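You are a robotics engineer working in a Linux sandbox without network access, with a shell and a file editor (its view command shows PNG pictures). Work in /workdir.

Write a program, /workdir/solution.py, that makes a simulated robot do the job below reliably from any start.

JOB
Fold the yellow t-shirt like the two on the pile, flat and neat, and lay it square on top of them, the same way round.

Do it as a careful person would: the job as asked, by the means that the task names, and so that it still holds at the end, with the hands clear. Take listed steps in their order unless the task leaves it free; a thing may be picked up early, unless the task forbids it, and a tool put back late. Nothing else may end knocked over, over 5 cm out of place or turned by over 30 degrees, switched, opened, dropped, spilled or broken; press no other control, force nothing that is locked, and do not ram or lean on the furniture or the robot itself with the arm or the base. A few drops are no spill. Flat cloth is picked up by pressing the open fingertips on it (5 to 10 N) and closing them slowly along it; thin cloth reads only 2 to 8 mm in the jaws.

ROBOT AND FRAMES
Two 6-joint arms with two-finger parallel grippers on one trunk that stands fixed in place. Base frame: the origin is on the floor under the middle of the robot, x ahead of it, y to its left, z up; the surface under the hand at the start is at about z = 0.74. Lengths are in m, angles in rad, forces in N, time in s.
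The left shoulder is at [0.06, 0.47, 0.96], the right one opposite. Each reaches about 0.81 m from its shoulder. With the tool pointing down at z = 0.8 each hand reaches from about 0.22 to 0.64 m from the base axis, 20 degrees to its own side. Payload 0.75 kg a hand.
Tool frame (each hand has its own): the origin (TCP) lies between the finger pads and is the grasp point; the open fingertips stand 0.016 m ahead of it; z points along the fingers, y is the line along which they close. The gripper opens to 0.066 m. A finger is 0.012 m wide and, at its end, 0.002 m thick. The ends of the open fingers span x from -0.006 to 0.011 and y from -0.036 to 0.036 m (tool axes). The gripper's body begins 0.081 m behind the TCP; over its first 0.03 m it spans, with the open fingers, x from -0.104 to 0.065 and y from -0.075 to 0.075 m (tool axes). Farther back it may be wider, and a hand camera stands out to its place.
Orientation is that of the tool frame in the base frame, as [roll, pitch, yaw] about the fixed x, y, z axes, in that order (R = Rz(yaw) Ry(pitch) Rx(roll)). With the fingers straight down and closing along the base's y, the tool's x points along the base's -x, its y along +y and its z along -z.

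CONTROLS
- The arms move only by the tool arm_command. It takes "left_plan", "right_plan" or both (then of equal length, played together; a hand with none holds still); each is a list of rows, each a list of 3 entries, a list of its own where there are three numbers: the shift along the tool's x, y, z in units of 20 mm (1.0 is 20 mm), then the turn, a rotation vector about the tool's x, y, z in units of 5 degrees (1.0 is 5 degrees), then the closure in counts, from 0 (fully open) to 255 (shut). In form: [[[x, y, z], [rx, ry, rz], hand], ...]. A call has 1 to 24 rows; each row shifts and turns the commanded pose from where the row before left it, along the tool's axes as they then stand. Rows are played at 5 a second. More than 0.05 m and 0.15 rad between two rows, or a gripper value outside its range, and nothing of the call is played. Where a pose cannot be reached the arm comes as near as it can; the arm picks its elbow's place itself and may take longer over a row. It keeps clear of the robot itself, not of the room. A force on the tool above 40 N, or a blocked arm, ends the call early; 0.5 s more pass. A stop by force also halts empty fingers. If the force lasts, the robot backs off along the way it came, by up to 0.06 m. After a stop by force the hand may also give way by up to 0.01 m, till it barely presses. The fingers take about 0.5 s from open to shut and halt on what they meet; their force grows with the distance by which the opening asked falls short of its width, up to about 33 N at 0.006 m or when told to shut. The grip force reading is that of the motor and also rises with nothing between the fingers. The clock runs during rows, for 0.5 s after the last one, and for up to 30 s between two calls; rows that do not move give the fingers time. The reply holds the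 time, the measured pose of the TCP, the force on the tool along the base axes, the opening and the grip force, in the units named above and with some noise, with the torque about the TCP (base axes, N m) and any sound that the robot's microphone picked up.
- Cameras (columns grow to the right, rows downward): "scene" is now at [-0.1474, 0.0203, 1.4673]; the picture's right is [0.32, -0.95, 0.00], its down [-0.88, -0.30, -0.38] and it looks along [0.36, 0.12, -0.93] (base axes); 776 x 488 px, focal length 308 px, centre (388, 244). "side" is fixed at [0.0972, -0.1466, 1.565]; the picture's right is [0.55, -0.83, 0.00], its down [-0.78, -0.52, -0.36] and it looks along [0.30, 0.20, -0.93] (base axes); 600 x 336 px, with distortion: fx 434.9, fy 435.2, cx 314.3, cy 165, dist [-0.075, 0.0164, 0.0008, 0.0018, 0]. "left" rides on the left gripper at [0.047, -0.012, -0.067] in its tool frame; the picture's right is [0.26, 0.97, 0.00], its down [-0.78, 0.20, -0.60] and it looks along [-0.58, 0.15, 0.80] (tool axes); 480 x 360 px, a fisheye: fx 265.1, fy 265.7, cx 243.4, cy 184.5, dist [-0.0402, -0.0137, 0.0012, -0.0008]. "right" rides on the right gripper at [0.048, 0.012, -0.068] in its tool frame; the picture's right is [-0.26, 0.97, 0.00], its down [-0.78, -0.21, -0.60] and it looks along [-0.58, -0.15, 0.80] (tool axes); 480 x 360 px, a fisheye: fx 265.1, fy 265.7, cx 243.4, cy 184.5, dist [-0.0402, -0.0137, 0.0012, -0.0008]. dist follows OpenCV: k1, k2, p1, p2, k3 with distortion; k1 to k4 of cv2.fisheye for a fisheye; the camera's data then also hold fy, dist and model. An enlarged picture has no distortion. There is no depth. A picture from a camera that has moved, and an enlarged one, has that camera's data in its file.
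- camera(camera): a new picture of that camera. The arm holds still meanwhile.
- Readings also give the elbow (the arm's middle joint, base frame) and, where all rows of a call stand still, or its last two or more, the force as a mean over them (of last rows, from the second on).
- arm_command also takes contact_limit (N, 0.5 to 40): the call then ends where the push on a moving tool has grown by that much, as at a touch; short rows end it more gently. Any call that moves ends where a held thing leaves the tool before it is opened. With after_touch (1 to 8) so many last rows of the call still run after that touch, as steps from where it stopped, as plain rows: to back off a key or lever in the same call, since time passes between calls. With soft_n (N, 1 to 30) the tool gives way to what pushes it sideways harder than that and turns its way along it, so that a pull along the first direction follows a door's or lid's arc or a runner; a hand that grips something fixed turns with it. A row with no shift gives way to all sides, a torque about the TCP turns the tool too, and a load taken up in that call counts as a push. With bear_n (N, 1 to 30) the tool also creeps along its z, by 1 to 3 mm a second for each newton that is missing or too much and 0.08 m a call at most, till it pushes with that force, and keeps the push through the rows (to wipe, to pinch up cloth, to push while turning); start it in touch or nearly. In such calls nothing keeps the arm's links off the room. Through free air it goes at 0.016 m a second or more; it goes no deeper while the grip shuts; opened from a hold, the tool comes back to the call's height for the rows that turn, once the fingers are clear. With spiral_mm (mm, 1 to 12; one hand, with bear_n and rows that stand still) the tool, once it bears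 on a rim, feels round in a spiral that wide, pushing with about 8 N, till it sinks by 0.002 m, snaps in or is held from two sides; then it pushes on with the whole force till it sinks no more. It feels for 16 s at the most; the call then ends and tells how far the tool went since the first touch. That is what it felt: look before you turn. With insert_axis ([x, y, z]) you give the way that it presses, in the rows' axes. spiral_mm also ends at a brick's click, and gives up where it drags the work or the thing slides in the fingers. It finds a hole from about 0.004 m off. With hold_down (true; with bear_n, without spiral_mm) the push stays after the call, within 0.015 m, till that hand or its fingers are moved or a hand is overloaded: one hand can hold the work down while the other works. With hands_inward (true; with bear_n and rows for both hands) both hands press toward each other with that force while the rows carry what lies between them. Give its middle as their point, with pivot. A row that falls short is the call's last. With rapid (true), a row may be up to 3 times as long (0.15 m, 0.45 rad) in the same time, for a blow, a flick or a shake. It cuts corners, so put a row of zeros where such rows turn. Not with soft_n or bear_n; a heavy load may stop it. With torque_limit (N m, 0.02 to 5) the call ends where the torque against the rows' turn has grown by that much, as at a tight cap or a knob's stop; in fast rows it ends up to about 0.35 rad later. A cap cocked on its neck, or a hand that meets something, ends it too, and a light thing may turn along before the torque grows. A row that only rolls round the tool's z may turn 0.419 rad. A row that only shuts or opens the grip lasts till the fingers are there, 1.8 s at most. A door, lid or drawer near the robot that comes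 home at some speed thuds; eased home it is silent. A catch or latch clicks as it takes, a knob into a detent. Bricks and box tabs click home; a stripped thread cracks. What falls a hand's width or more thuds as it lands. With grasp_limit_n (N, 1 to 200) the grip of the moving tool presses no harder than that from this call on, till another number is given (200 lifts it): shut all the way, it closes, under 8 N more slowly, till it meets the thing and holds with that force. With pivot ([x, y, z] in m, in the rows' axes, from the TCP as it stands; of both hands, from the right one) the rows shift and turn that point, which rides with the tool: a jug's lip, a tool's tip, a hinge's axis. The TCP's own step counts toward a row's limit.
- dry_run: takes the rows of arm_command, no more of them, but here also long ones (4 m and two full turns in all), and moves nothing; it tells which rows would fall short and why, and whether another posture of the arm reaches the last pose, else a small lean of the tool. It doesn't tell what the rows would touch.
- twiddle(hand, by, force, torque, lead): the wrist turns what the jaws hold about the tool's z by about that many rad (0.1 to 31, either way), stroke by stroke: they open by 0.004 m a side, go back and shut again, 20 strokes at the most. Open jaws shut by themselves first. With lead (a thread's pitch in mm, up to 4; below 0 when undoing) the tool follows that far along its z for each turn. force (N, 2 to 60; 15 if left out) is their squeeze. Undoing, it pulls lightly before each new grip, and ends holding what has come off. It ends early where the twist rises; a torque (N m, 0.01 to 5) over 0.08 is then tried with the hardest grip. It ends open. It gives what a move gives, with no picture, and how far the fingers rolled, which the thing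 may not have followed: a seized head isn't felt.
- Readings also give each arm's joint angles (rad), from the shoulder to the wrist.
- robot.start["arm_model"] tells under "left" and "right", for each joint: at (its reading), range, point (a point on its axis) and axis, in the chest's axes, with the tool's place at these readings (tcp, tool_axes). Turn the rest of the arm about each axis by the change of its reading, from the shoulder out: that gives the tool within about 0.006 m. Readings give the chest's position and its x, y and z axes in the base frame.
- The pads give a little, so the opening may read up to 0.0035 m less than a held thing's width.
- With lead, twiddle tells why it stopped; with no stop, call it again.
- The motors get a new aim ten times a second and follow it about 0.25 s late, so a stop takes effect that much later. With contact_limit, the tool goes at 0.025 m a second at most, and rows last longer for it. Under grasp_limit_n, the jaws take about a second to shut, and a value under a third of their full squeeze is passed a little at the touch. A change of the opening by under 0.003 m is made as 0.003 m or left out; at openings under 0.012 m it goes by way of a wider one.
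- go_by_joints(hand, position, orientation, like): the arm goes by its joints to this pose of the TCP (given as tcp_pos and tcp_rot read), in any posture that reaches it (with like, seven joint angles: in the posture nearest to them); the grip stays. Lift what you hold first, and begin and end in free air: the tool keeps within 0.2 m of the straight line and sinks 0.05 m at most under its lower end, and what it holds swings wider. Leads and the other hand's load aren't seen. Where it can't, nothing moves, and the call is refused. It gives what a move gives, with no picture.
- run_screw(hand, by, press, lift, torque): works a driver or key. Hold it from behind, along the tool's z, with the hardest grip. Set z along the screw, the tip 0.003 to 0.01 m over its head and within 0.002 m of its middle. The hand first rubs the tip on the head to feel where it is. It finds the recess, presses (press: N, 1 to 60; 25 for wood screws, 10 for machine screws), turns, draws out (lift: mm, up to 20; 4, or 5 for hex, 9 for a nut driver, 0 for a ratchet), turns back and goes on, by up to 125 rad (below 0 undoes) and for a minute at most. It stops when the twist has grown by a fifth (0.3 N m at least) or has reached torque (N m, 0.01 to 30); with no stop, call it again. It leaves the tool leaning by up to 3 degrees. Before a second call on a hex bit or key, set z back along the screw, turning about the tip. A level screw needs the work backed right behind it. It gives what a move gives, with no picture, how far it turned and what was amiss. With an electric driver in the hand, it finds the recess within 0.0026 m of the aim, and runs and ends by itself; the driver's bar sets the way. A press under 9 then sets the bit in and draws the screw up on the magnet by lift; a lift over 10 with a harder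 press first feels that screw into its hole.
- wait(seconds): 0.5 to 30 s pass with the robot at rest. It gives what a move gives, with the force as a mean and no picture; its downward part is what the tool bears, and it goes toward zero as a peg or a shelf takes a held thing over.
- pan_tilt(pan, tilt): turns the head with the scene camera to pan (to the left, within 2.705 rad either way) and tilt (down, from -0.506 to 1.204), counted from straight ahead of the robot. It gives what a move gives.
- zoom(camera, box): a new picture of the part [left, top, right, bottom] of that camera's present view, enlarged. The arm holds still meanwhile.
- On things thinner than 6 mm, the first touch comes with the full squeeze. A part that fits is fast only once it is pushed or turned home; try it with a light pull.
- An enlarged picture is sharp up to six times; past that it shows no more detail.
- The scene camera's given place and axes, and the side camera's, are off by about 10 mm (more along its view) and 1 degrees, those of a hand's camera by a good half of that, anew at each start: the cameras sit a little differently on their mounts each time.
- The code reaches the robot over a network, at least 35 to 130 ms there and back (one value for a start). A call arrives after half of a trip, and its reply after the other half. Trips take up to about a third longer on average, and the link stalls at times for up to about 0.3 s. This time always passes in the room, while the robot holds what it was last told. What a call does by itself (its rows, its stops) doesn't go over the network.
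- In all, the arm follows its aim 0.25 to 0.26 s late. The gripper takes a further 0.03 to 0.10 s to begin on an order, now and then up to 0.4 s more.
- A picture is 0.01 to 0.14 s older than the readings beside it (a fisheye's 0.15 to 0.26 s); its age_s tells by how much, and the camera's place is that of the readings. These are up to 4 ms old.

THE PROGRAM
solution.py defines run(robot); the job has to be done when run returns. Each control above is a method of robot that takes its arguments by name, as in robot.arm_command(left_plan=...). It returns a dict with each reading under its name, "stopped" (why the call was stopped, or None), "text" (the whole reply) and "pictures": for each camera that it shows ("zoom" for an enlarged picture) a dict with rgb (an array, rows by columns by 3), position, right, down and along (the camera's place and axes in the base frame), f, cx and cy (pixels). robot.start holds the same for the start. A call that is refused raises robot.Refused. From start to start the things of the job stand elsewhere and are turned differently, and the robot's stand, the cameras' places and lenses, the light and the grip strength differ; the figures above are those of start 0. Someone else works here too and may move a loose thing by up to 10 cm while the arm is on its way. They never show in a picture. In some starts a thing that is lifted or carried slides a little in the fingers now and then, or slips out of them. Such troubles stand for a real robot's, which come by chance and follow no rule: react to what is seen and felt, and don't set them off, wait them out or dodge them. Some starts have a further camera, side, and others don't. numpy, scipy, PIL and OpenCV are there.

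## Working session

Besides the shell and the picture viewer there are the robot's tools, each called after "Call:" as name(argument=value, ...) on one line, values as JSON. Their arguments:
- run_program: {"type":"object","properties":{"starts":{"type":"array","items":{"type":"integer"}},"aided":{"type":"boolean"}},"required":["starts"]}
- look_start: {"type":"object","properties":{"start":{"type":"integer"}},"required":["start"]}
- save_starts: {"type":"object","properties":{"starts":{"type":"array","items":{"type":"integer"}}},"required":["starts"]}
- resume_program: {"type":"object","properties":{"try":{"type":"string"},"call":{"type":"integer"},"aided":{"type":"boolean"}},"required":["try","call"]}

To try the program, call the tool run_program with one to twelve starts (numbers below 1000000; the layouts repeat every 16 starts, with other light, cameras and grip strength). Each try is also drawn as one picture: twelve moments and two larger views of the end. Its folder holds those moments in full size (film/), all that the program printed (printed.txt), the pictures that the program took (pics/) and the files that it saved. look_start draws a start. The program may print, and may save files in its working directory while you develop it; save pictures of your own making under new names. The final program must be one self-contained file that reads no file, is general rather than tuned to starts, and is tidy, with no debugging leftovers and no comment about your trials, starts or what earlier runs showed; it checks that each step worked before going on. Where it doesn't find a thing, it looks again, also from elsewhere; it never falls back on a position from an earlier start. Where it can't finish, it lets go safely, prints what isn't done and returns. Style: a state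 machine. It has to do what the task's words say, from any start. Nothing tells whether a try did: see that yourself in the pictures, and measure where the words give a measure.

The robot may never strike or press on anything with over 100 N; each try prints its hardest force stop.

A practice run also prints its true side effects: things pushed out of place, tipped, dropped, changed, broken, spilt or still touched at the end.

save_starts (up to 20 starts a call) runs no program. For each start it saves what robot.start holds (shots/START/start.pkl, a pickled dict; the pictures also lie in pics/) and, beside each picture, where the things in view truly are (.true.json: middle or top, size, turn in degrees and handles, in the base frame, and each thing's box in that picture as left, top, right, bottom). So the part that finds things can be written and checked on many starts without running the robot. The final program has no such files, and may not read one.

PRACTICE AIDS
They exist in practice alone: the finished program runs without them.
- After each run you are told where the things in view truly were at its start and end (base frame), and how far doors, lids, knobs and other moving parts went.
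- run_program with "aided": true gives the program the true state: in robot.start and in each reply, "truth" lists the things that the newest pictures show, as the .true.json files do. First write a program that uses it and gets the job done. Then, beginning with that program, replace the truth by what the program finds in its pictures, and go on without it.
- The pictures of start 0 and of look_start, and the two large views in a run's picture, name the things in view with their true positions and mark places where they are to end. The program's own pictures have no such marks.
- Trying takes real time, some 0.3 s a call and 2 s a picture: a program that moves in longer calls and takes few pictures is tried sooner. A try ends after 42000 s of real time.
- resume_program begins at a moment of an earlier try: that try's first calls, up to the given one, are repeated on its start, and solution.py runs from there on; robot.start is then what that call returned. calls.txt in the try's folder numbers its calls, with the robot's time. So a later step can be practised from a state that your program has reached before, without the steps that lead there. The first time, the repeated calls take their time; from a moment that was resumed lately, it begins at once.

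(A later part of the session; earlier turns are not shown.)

View /workdir/tmp/a.jpg

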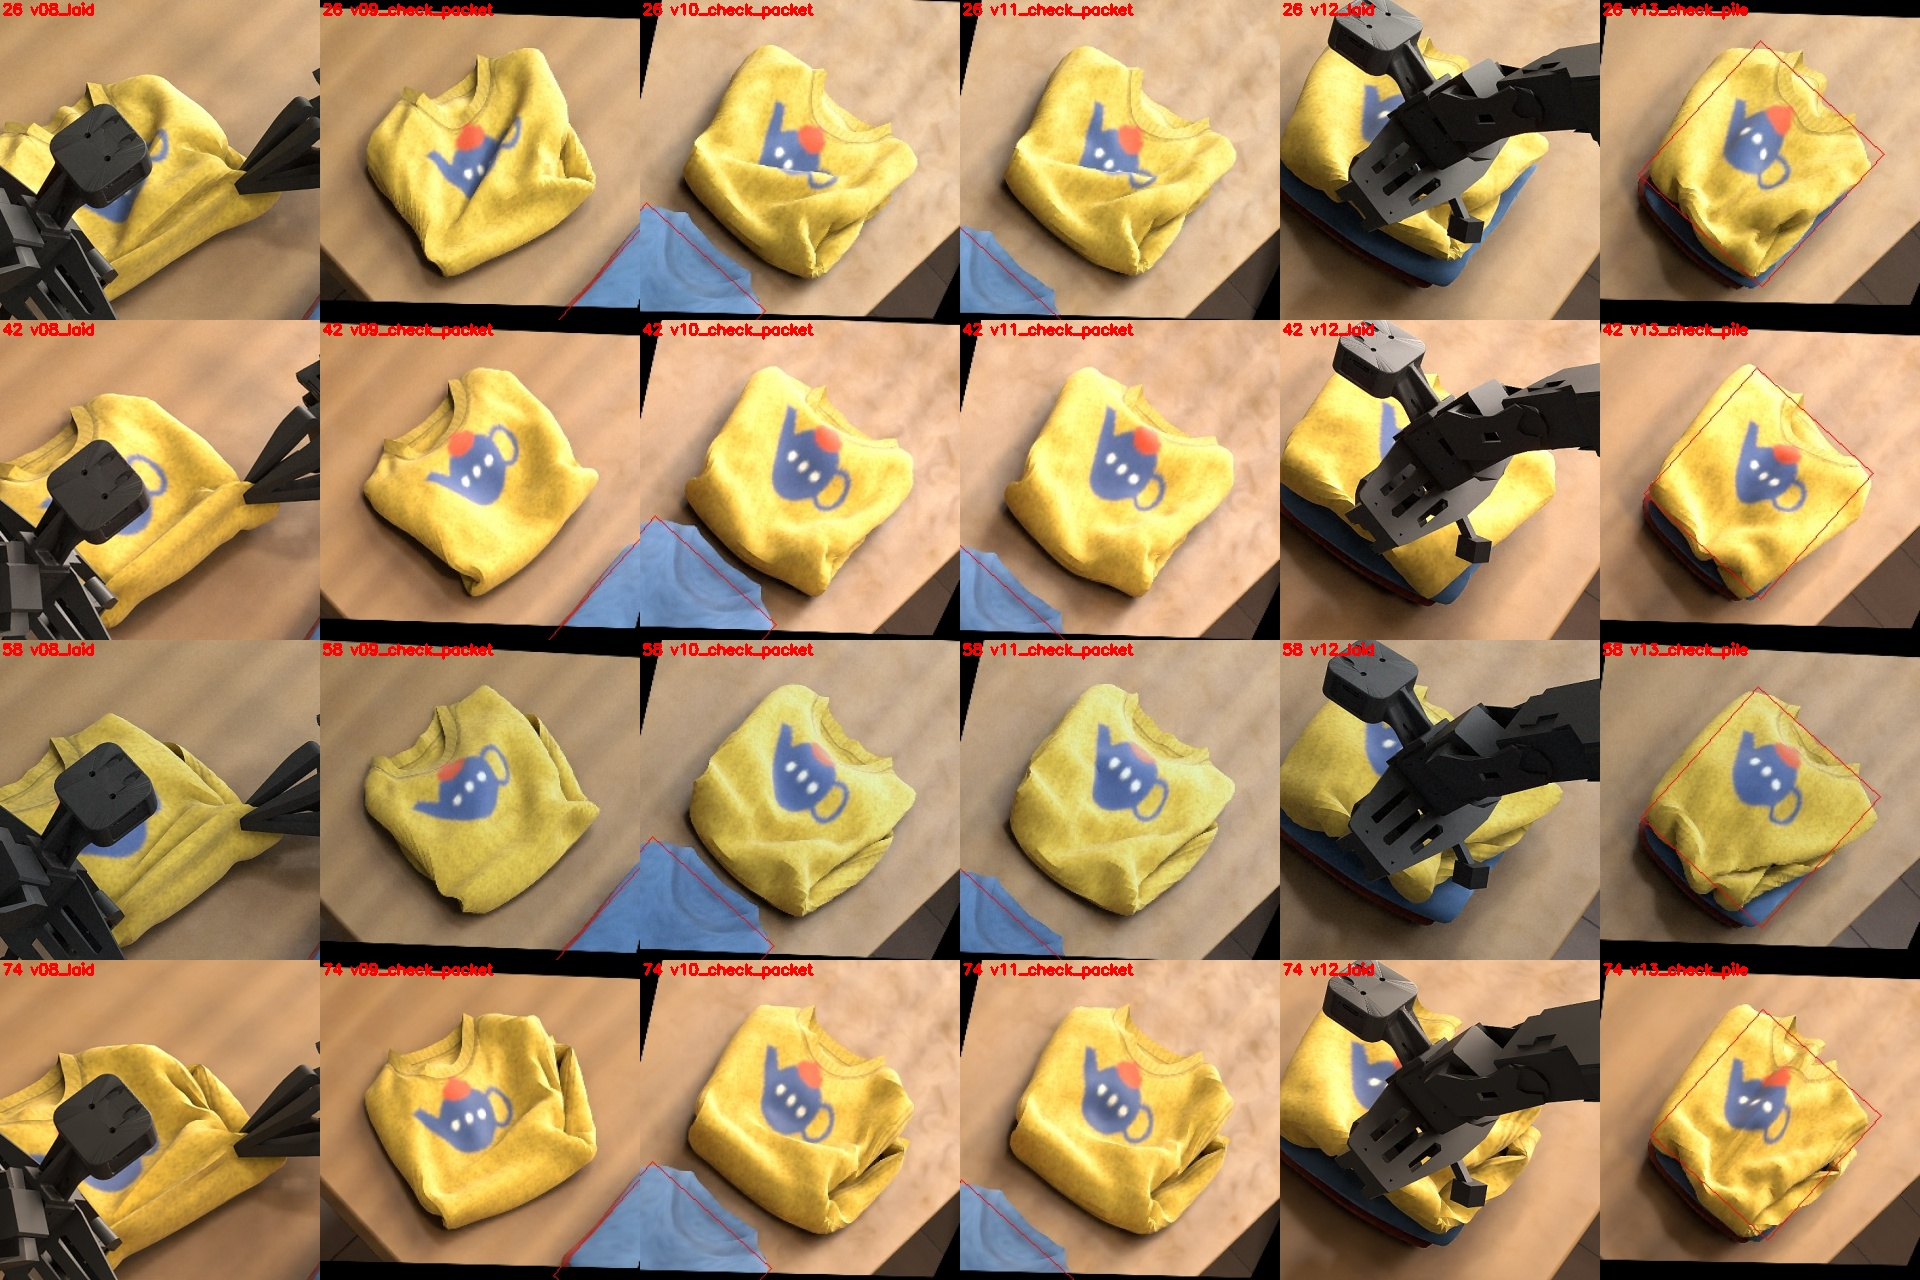

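```bash
cd /workdir; ls; ls dev | head -150; wc -l dev/src/*
```

```text
__pycache__
dev
keep
pics
runs
shots
solution.py
start0
tmp
__pycache__
allpics.py
both.py
build.py
ch1.py
ch2.py
cmp.py
colpr.py
combos.py
costs.py
creases.py
e1.py
e10.py
e2.py
e3.py
e4.py
e5.py
e6.py
e7.py
e8.py
e9.py
ed.py
ends.py
farends.py
farends2.py
farends3.py
fe4.py
fe5.py
fe6.py
feet.py
film.py
firsts.py
folds.py
halves.py
hangs.py
hv.py
isl.py
l10.py
l10b.py
l10c.py
l10d.py
l10e.py
last.sh
lastpics.py
lay10.py
layf.py
layouts.py
lib0.py
meas.py
mock.py
moved.py
moved2.py
nb.py
off.py
opens.py
pick.py
pleats.py
r319.py
reach_heap.py
rehang.py
rows.py
seq.sh
seqv.py
shape.py
shape2.py
shifts.py
show.sh
skew.py
sol.py
solution_093.py
spans.py
spots.py
spotstat.py
src
src_012
src_013
src_019
src_020
src_025
src_026
src_032
src_038
src_039
src_042
src_053
src_060
src_064
src_069
src_074
src_075
src_076
src_079
src_081
src_084
src_088
src_089
src_090
src_092
src_093
src_094
stack.py
stretch.py
tab.pkl
tab.py
tables.py
touch.py
truew.py
twist.py
v183.py
vs.py
wid2.py
widths.py
wrist.py
x336.py
x_cal.py
x_e.py
x_par.py
x_pr.py
x_run.py
x_slide.py
x_spots.py
x_var.py
   361 dev/src/a_base.py
   107 dev/src/b_camera.py
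   127 dev/src/c_scene.py
   226 dev/src/d_shirt.py
   298 dev/src/e_plan.py
   802 dev/src/f_machine.py
    95 dev/src/z_debug.py
  2016 total
```

```bash
cd /workdir; cat dev/src/a_base.py
```

```text
"""Spread a crumpled t-shirt, fold it like the shirts on the pile and lay it on top of them.

The shirt is hung from two far ends till it falls open, and laid face up. Both hands then take it
along one of its two long creases and lay it down in a zigzag, which tucks both sides and sleeves
under. This strip is lifted by its middle, so that it hangs folded in half, and laid on the pile.
A pile that not both hands can reach is slid nearer first, and back at the end; where there is no
room for that, the shirt is folded in half on the table, and one hand slides it round and draws it
onto the pile. Each step starts from a new picture, and each result is measured before the next one.
"""
import contextlib
import functools
import itertools
from collections import namedtuple

import cv2
import numpy as np
from scipy import ndimage
from scipy.optimize import least_squares
from scipy.spatial import cKDTree
from scipy.spatial.distance import cdist
from scipy.spatial.transform import Rotation
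from scipy.stats import siegelslopes

HANDS = ("left", "right")
UP = np.array([0.0, 0.0, 1.0])
TABLE_Z = 0.74
PILE_HEIGHT, PACKET_HEIGHT = 0.04, 0.032     # of the two shirts on the pile, and of a freshly folded one

# The robot.
SHOULDER = {"left": np.array([0.06, 0.47, 0.96]), "right": np.array([0.06, -0.47, 0.96])}
UPPER_ARM, FOREARM = 0.3058, 0.300
LOWEST_UPPER_ARM = np.radians(9.7)
FINGERTIP = np.array([0.002, 0.0, 0.016])       # from the TCP, tool axes
WRIST = np.array([-0.002, 0.0, -0.2157])        # from the fingertip, tool axes
FULL_OPENING = 0.066
ANY_CLOTH, TWO_LAYERS, FOUR_LAYERS = 0.0006, 0.0025, 0.0052  # the least openings at which shut fingers hold so much
DECK_X, DECK_Z = 0.175, 0.84                    # front edge and top of the robot's own deck
STEEPEST_PITCH = 0.8
FARTHEST_ROLLS = (2.0, 2.85)                    # of the forearm and of the hand
LEAST_WRIST_BEND = 0.17                         # in a straighter wrist these two spin
FASTEST_BEND = 0.22                             # of an elbow in one row; faster, the shoulder lags and the hand dips
# Outer points of a hand, from the fingertip in tool axes.
HAND_HULL = np.array([[x, y * side, z] for side in (-1, 1) for x, y, z in (
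    (0.018, 0.030, -0.040), (-0.018, 0.030, -0.040), (0.030, 0.045, -0.070), (-0.030, 0.045, -0.070),
    (0.035, 0.075, -0.097), (-0.035, 0.075, -0.097), (0.063, 0.020, -0.076), (0.040, 0.075, -0.130),
    (-0.080, 0.025, -0.100), (-0.125, 0.025, -0.105), (-0.125, 0.025, -0.150), (-0.045, 0.040, -0.216),
    (0.045, 0.040, -0.216))])


class StepFailed(Exception):
    """A step did not work; the state machine lets go and looks again."""


class NotFound(StepFailed):
    """Something is not in view; the state machine looks again from another pose of the head."""


class OutOfReach(StepFailed):
    """The hands can make none of these choices of grips; the state machine slides the shirt to where they can."""

    def __init__(self, *choices):
        super().__init__("the shirt lies out of reach")
        self.choices = choices


class GiveUp(Exception):
    """Trying again would not help; the state machine ends, and this tells what is not done."""


# ---------------------------------------------------------------- geometry

def unit(v):
    v = np.asarray(v, float)
    return v / np.linalg.norm(v)


def heading(angle):
    return np.array([np.cos(angle), np.sin(angle)])


def angle_of(v):
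    return np.arctan2(v[1], v[0])


def left_of(v):
    return np.array([-v[1], v[0]])


def wrap(angle, period=2 * np.pi):
    return (angle + period / 2) % period - period / 2


def at(xy, height):
    """The point that lies so high over a place on the table."""
    return np.array([xy[0], xy[1], TABLE_Z + height])


def depth_in(polygon, points):
    """How far points lie inside a convex polygon (below zero: outside)."""
    edges = np.roll(polygon, -1, axis=0) - polygon
    normals = np.stack([-edges[:, 1], edges[:, 0]], 1) / np.linalg.norm(edges, axis=1)[:, None]
    if (polygon.mean(0) - polygon[0]) @ normals[0] < 0:
        normals = -normals
    return (np.asarray(points)[..., :2] @ normals.T - (polygon * normals).sum(1)).min(-1)


class Frame:
    """Axes on the table: v runs from a garment's collar toward its hem, u across it."""

    def __init__(self, origin, along):
        self.origin = np.asarray(origin, float)
        self.v = unit(along)
        self.u = left_of(self.v)

    def world(self, uv):
        return self.origin + np.asarray(uv, float) @ np.array([self.u, self.v])

    def local(self, xy):
        return (np.asarray(xy)[..., :2] - self.origin) @ np.array([self.u, self.v]).T


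# ---------------------------------------------------------------- reach

def tool_rotation(yaw, pitch=0.0):
    """Fingers down, closing across the heading yaw, and pitched to point along that heading."""
    return Rotation.from_euler("ZY", [yaw, np.pi - pitch])


def azimuth(hand, point):
    return angle_of(np.asarray(point)[:2] - SHOULDER[hand][:2])


def nearer_hand(xy):
    return HANDS[int(xy[1] < 0)]


def wrist_range(height):
    """How far from the shoulder's axis the wrist gets at a height over the shoulder."""
    straight = np.sqrt(np.maximum((UPPER_ARM + FOREARM - 0.005) ** 2 - height ** 2, 0))
    drop = np.maximum(UPPER_ARM * np.sin(LOWEST_UPPER_ARM) - height, 0)
    bent = UPPER_ARM * np.cos(LOWEST_UPPER_ARM) + np.sqrt(np.maximum(FOREARM ** 2 - drop ** 2, 0))
    return np.minimum(straight, bent)


def reach_margin(hand, tip, rot):
    wrist = tip + rot.apply(WRIST) - SHOULDER[hand]
    return wrist_range(wrist[..., 2]) - np.hypot(wrist[..., 0], wrist[..., 1])


def elbow_bend(hand, tip, rot):
    way = np.linalg.norm(tip + rot.apply(WRIST) - SHOULDER[hand])
    return 2 * np.arccos(min(way / (UPPER_ARM + FOREARM), 1.0))


def longest_tilt(height):
    """The tool's tilt that reaches farthest with the hand still clear of the table."""
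    return np.interp(height, [0.0, 0.02, 0.06, 0.25], [STEEPEST_PITCH, 0.9, 1.1, 1.5])


def best_margin(hand, xy, height):
    """The reach to spare at places over the table when the tool tilts as far as it may."""
    tilt = longest_tilt(height)
    wrist_height = TABLE_Z + height - WRIST[2] * np.cos(tilt) - SHOULDER[hand][2]
    limit = wrist_range(wrist_height) - WRIST[2] * np.sin(tilt)
    return limit - np.linalg.norm(np.asarray(xy) - SHOULDER[hand][:2], axis=-1)


def within_reach(hand, tip):
    """A point that lies a little beyond a hand's reach, drawn in toward its shoulder."""
    missing = np.clip(0.003 - best_margin(hand, tip[:2], tip[2] - TABLE_Z), 0.0, 0.03)
    return tip - np.r_[missing * heading(azimuth(hand, tip)), 0.0]


def leaned(hand, tip, rot):
    """The orientation nearest to rot in which the hand reaches tip."""
    if reach_margin(hand, tip, rot) >= 0:
        return rot
    tilt = longest_tilt(tip[2] - TABLE_Z)
    goal = np.r_[heading(azimuth(hand, tip)) * np.sin(tilt), -np.cos(tilt)]
    fingers = rot.apply(UP)
    turn = unit(np.cross(fingers, goal) + 1e-9) * np.arccos(np.clip(fingers @ goal, -1, 1))
    options = Rotation.from_rotvec(np.linspace(0, 1, 41)[:, None] * turn) * rot
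    reached = np.flatnonzero(reach_margin(hand, tip, options) >= 0)
    if not len(reached):
        raise StepFailed(f"the {hand} hand cannot reach {np.round(tip, 3)}")
    return options[int(reached[0])]


def swung(hand, tip, rot):
    """The least turn of rot about the vertical with which the hand reaches tip, or comes nearest to it."""
    turn = wrap(azimuth(hand, tip) - angle_of(rot.apply(UP)))
    options = Rotation.from_rotvec(np.linspace(0, turn, 41)[:, None] * UP) * rot
    return options[int(np.minimum(reach_margin(hand, tip, options), 0.002).argmax())]


def forearm_points(hand, tip, rot):
    """Points on the forearm's axis, from the wrist to the elbow, which stands upward."""
    wrist = tip + rot.apply(WRIST)
    way = wrist - SHOULDER[hand]
    along = (UPPER_ARM ** 2 - FOREARM ** 2 + way @ way) / (2 * np.linalg.norm(way))
    rise = np.sqrt(max(UPPER_ARM ** 2 - along ** 2, 0))
    elbow = SHOULDER[hand] + along * unit(way) + rise * unit(UP - way * way[2] / (way @ way))
    return np.linspace(wrist, elbow, 16)


def untwisted(hand, tip, rot):
    """rot, turned toward straight down as far as the wrist needs to stay bent and to keep off its rolls' ends."""
    fingers = rot.apply(UP)
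    turn = unit(np.cross(fingers, -UP) + 1e-9) * np.arccos(np.clip(-fingers[2], -1, 1))
    for share in np.linspace(0, 1, 31):
        option = Rotation.from_rotvec(share * turn) * rot
        wrist, *_, elbow = forearm_points(hand, tip, option)
        along, beside = unit(wrist - elbow), np.r_[left_of(heading(azimuth(hand, wrist))), 0.0]
        bend = np.array([np.cross(beside, along), beside, along]) @ option.as_matrix()
        rolls = np.abs([angle_of(bend[:, 2]), angle_of(-bend[2])])
        if (rolls < FARTHEST_ROLLS).all() and bend[2, 2] < np.cos(LEAST_WRIST_BEND):
            return option
    return rot


def hand_points(tip, rot):
    return tip + rot.apply(HAND_HULL)


def depth_in_deck(points):
    return np.minimum(DECK_X + 0.018 - points[..., 0], DECK_Z + 0.015 - points[..., 2]).max(-1)


def feasible(hand, tip, rot):
    """The orientation nearest to rot in which the hand reaches tip and leans clear of the robot's deck."""
    for lean in np.arange(0, 1.1, 0.03):
        option = leaned(hand, tip, untwisted(hand, tip, Rotation.from_rotvec([0, lean, 0]) * rot))
        if depth_in_deck(hand_points(tip, option)) < 0:
            return option
    raise StepFailed(f"the {hand} hand would touch the robot's deck")


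def hands_gap(first, second):
    """The free distance between two hands, each given as (tip, rot), along the line between them."""
    a, b = hand_points(*first), hand_points(*second)
    line = unit((b.mean(0) - a.mean(0)) * [1, 1, 0])
    return (b @ line).min() - (a @ line).max()


def forearms_gap(poses):
    """How near a forearm's axis comes to the other hand; poses maps both hands to (tip, rot)."""
    return min(cKDTree(forearm_points(one, *poses[one])).query(hand_points(*poses[other]))[0].min()
               for one, other in (HANDS, HANDS[::-1]))


# ---------------------------------------------------------------- arms

Waypoint = namedtuple("Waypoint", "tip rot opening", defaults=(None, None, None))


class Arms:
    """Moves both hands through fingertip waypoints and keeps track of what they were told."""

    def __init__(self, robot):
        self.robot = robot
        self.reading = robot.start
        self.offset = {hand: np.zeros(3) for hand in HANDS}
        self.aim = {hand: self.measured(hand) for hand in HANDS}

    def shift_readings(self, offsets):
        """Takes into account that the fingertips truly lie beside where they are read."""
        for hand, offset in offsets.items():
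            self.offset[hand] = self.offset[hand] + np.r_[offset, 0.0]
            self.aim[hand] = self.aim[hand]._replace(tip=self.aim[hand].tip + np.r_[offset, 0.0])

    def measured(self, hand):
        rot = Rotation.from_euler("xyz", self.reading[f"{hand}_tcp_rot"])
        tip = np.array(self.reading[f"{hand}_tcp_pos"]) + rot.apply(FINGERTIP) + self.offset[hand]
        return Waypoint(tip, rot, self.reading[f"{hand}_opening"])

    def lag(self, hand):
        return self.measured(hand).tip - self.aim[hand].tip

    def height(self, hand):
        return self.measured(hand).tip[2] - TABLE_Z

    def holds(self, hand, least=ANY_CLOTH):
        return self.aim[hand].opening < 0.001 and self.measured(hand).opening > least

    def bearing(self, hand):
        """The force with which a sinking hand bears on what is under it, beyond the friction in its joints."""
        return self.reading[f"{hand}_ft_force"][2] - 4.0

    def span(self):
        return np.linalg.norm(self.measured("left").tip - self.measured("right").tip)

    def is_twisted(self, hand):
        """Whether the forearm has rolled far round, as it does where the wrist passes through straight."""
        return abs(self.reading[f"{hand}_joint angles"][4]) > 1.3

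    def go_by_joints(self, hand, goal):
        """Takes an empty hand to a waypoint in the arm's usual posture, whatever a stop has made of its aim."""
        self.reading = self.robot.go_by_joints(
            hand=hand, position=(goal.tip - self.offset[hand] - goal.rot.apply(FINGERTIP)).tolist(),
            orientation=goal.rot.as_euler("xyz").tolist(), like=self.robot.start[f"{hand}_joint angles"])
        self.aim[hand] = goal._replace(opening=self.aim[hand].opening)
        log("   by joints", hand, self.lag(hand), self.reading["stopped"], self.reading[f"{hand}_joint angles"])  #D

    def move(self, routes, speed=0.24):
        """Routes maps hands to equally many waypoints; what a waypoint leaves out is kept."""
        last = {hand: self.aim[hand] for hand in routes}
        steps = []
        for targets in zip(*routes.values()):
            goal = {hand: Waypoint(*(old if new is None else new for old, new in zip(last[hand], target)))
                    for hand, target in zip(routes, targets)}
            steps += self._between(last, goal, speed * 0.2)
            last = goal
        last = {hand: self.aim[hand] for hand in routes}
        rows = []
        for step in steps:
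            goal = {}
            for hand, (tip, rot, opening) in step.items():
                tip = within_reach(hand, tip - self.offset[hand])
                goal[hand] = Waypoint(tip + self.offset[hand], feasible(hand, tip, rot), opening)
            bending = max(abs(elbow_bend(hand, *goal[hand][:2]) - elbow_bend(hand, *last[hand][:2])) for hand in goal)
            rows += self._between(last, goal, 0.0485, bending / FASTEST_BEND)
            last = goal
        for first in range(0, len(rows), 24):
            self._play(rows[first:first + 24])

    @staticmethod
    def _between(start, goal, longest, fewest=1):
        turns = {hand: (start[hand].rot.inv() * goal[hand].rot).as_rotvec() for hand in goal}
        count = max(fewest, 1)
        for hand, turn in turns.items():
            way = np.linalg.norm(goal[hand].tip - start[hand].tip)
            angle = np.linalg.norm(turn)
            count = max(count, (way + 0.016 * angle) / 0.0495, way / longest - 1e-6, angle / 0.147)
        count = int(np.ceil(count))
        return [{hand: Waypoint(start[hand].tip + (goal[hand].tip - start[hand].tip) * share,
                                start[hand].rot * Rotation.from_rotvec(turn * share), goal[hand].opening)
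                 for hand, turn in turns.items()} for share in np.arange(1, count + 1) / count]

    def _play(self, rows):
        plans = {}
        for hand in rows[0]:
            plan, old = [], self.aim[hand]
            for new in (row[hand] for row in rows):
                shift = new.tip - new.rot.apply(FINGERTIP) - old.tip + old.rot.apply(FINGERTIP)
                closure = np.clip(255 * (1 - new.opening / FULL_OPENING), 0, 255)
                plan.append([(old.rot.inv().apply(shift) / 0.02).tolist(),
                             ((old.rot.inv() * new.rot).as_rotvec() / np.radians(5)).tolist(), int(closure)])
                old = new
            plans[f"{hand}_plan"] = plan
        self.reading = self.robot.arm_command(**plans)
        self.aim.update(rows[-1])
        log_move(self, rows)  #D
        missing = max(np.linalg.norm(self.lag(hand)) for hand in rows[0])
        if self.reading["stopped"] or "short by" in self.reading["text"] or missing > 0.05:
            log("   TEXT", [l for l in self.reading["text"].splitlines() if not l.startswith(("left", "right_", "right j", "chest", "head")) or "reach" in l])  #D
            for hand in rows[0]:
                reached = self.measured(hand)
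                opening = reached.opening if reached.opening > 0.009 else self.aim[hand].opening
                self.aim[hand] = reached._replace(opening=opening)
            if self.reading["stopped"] or missing > 0.025:
                raise StepFailed(self.reading["stopped"] or "a hand fell short of its way")
```

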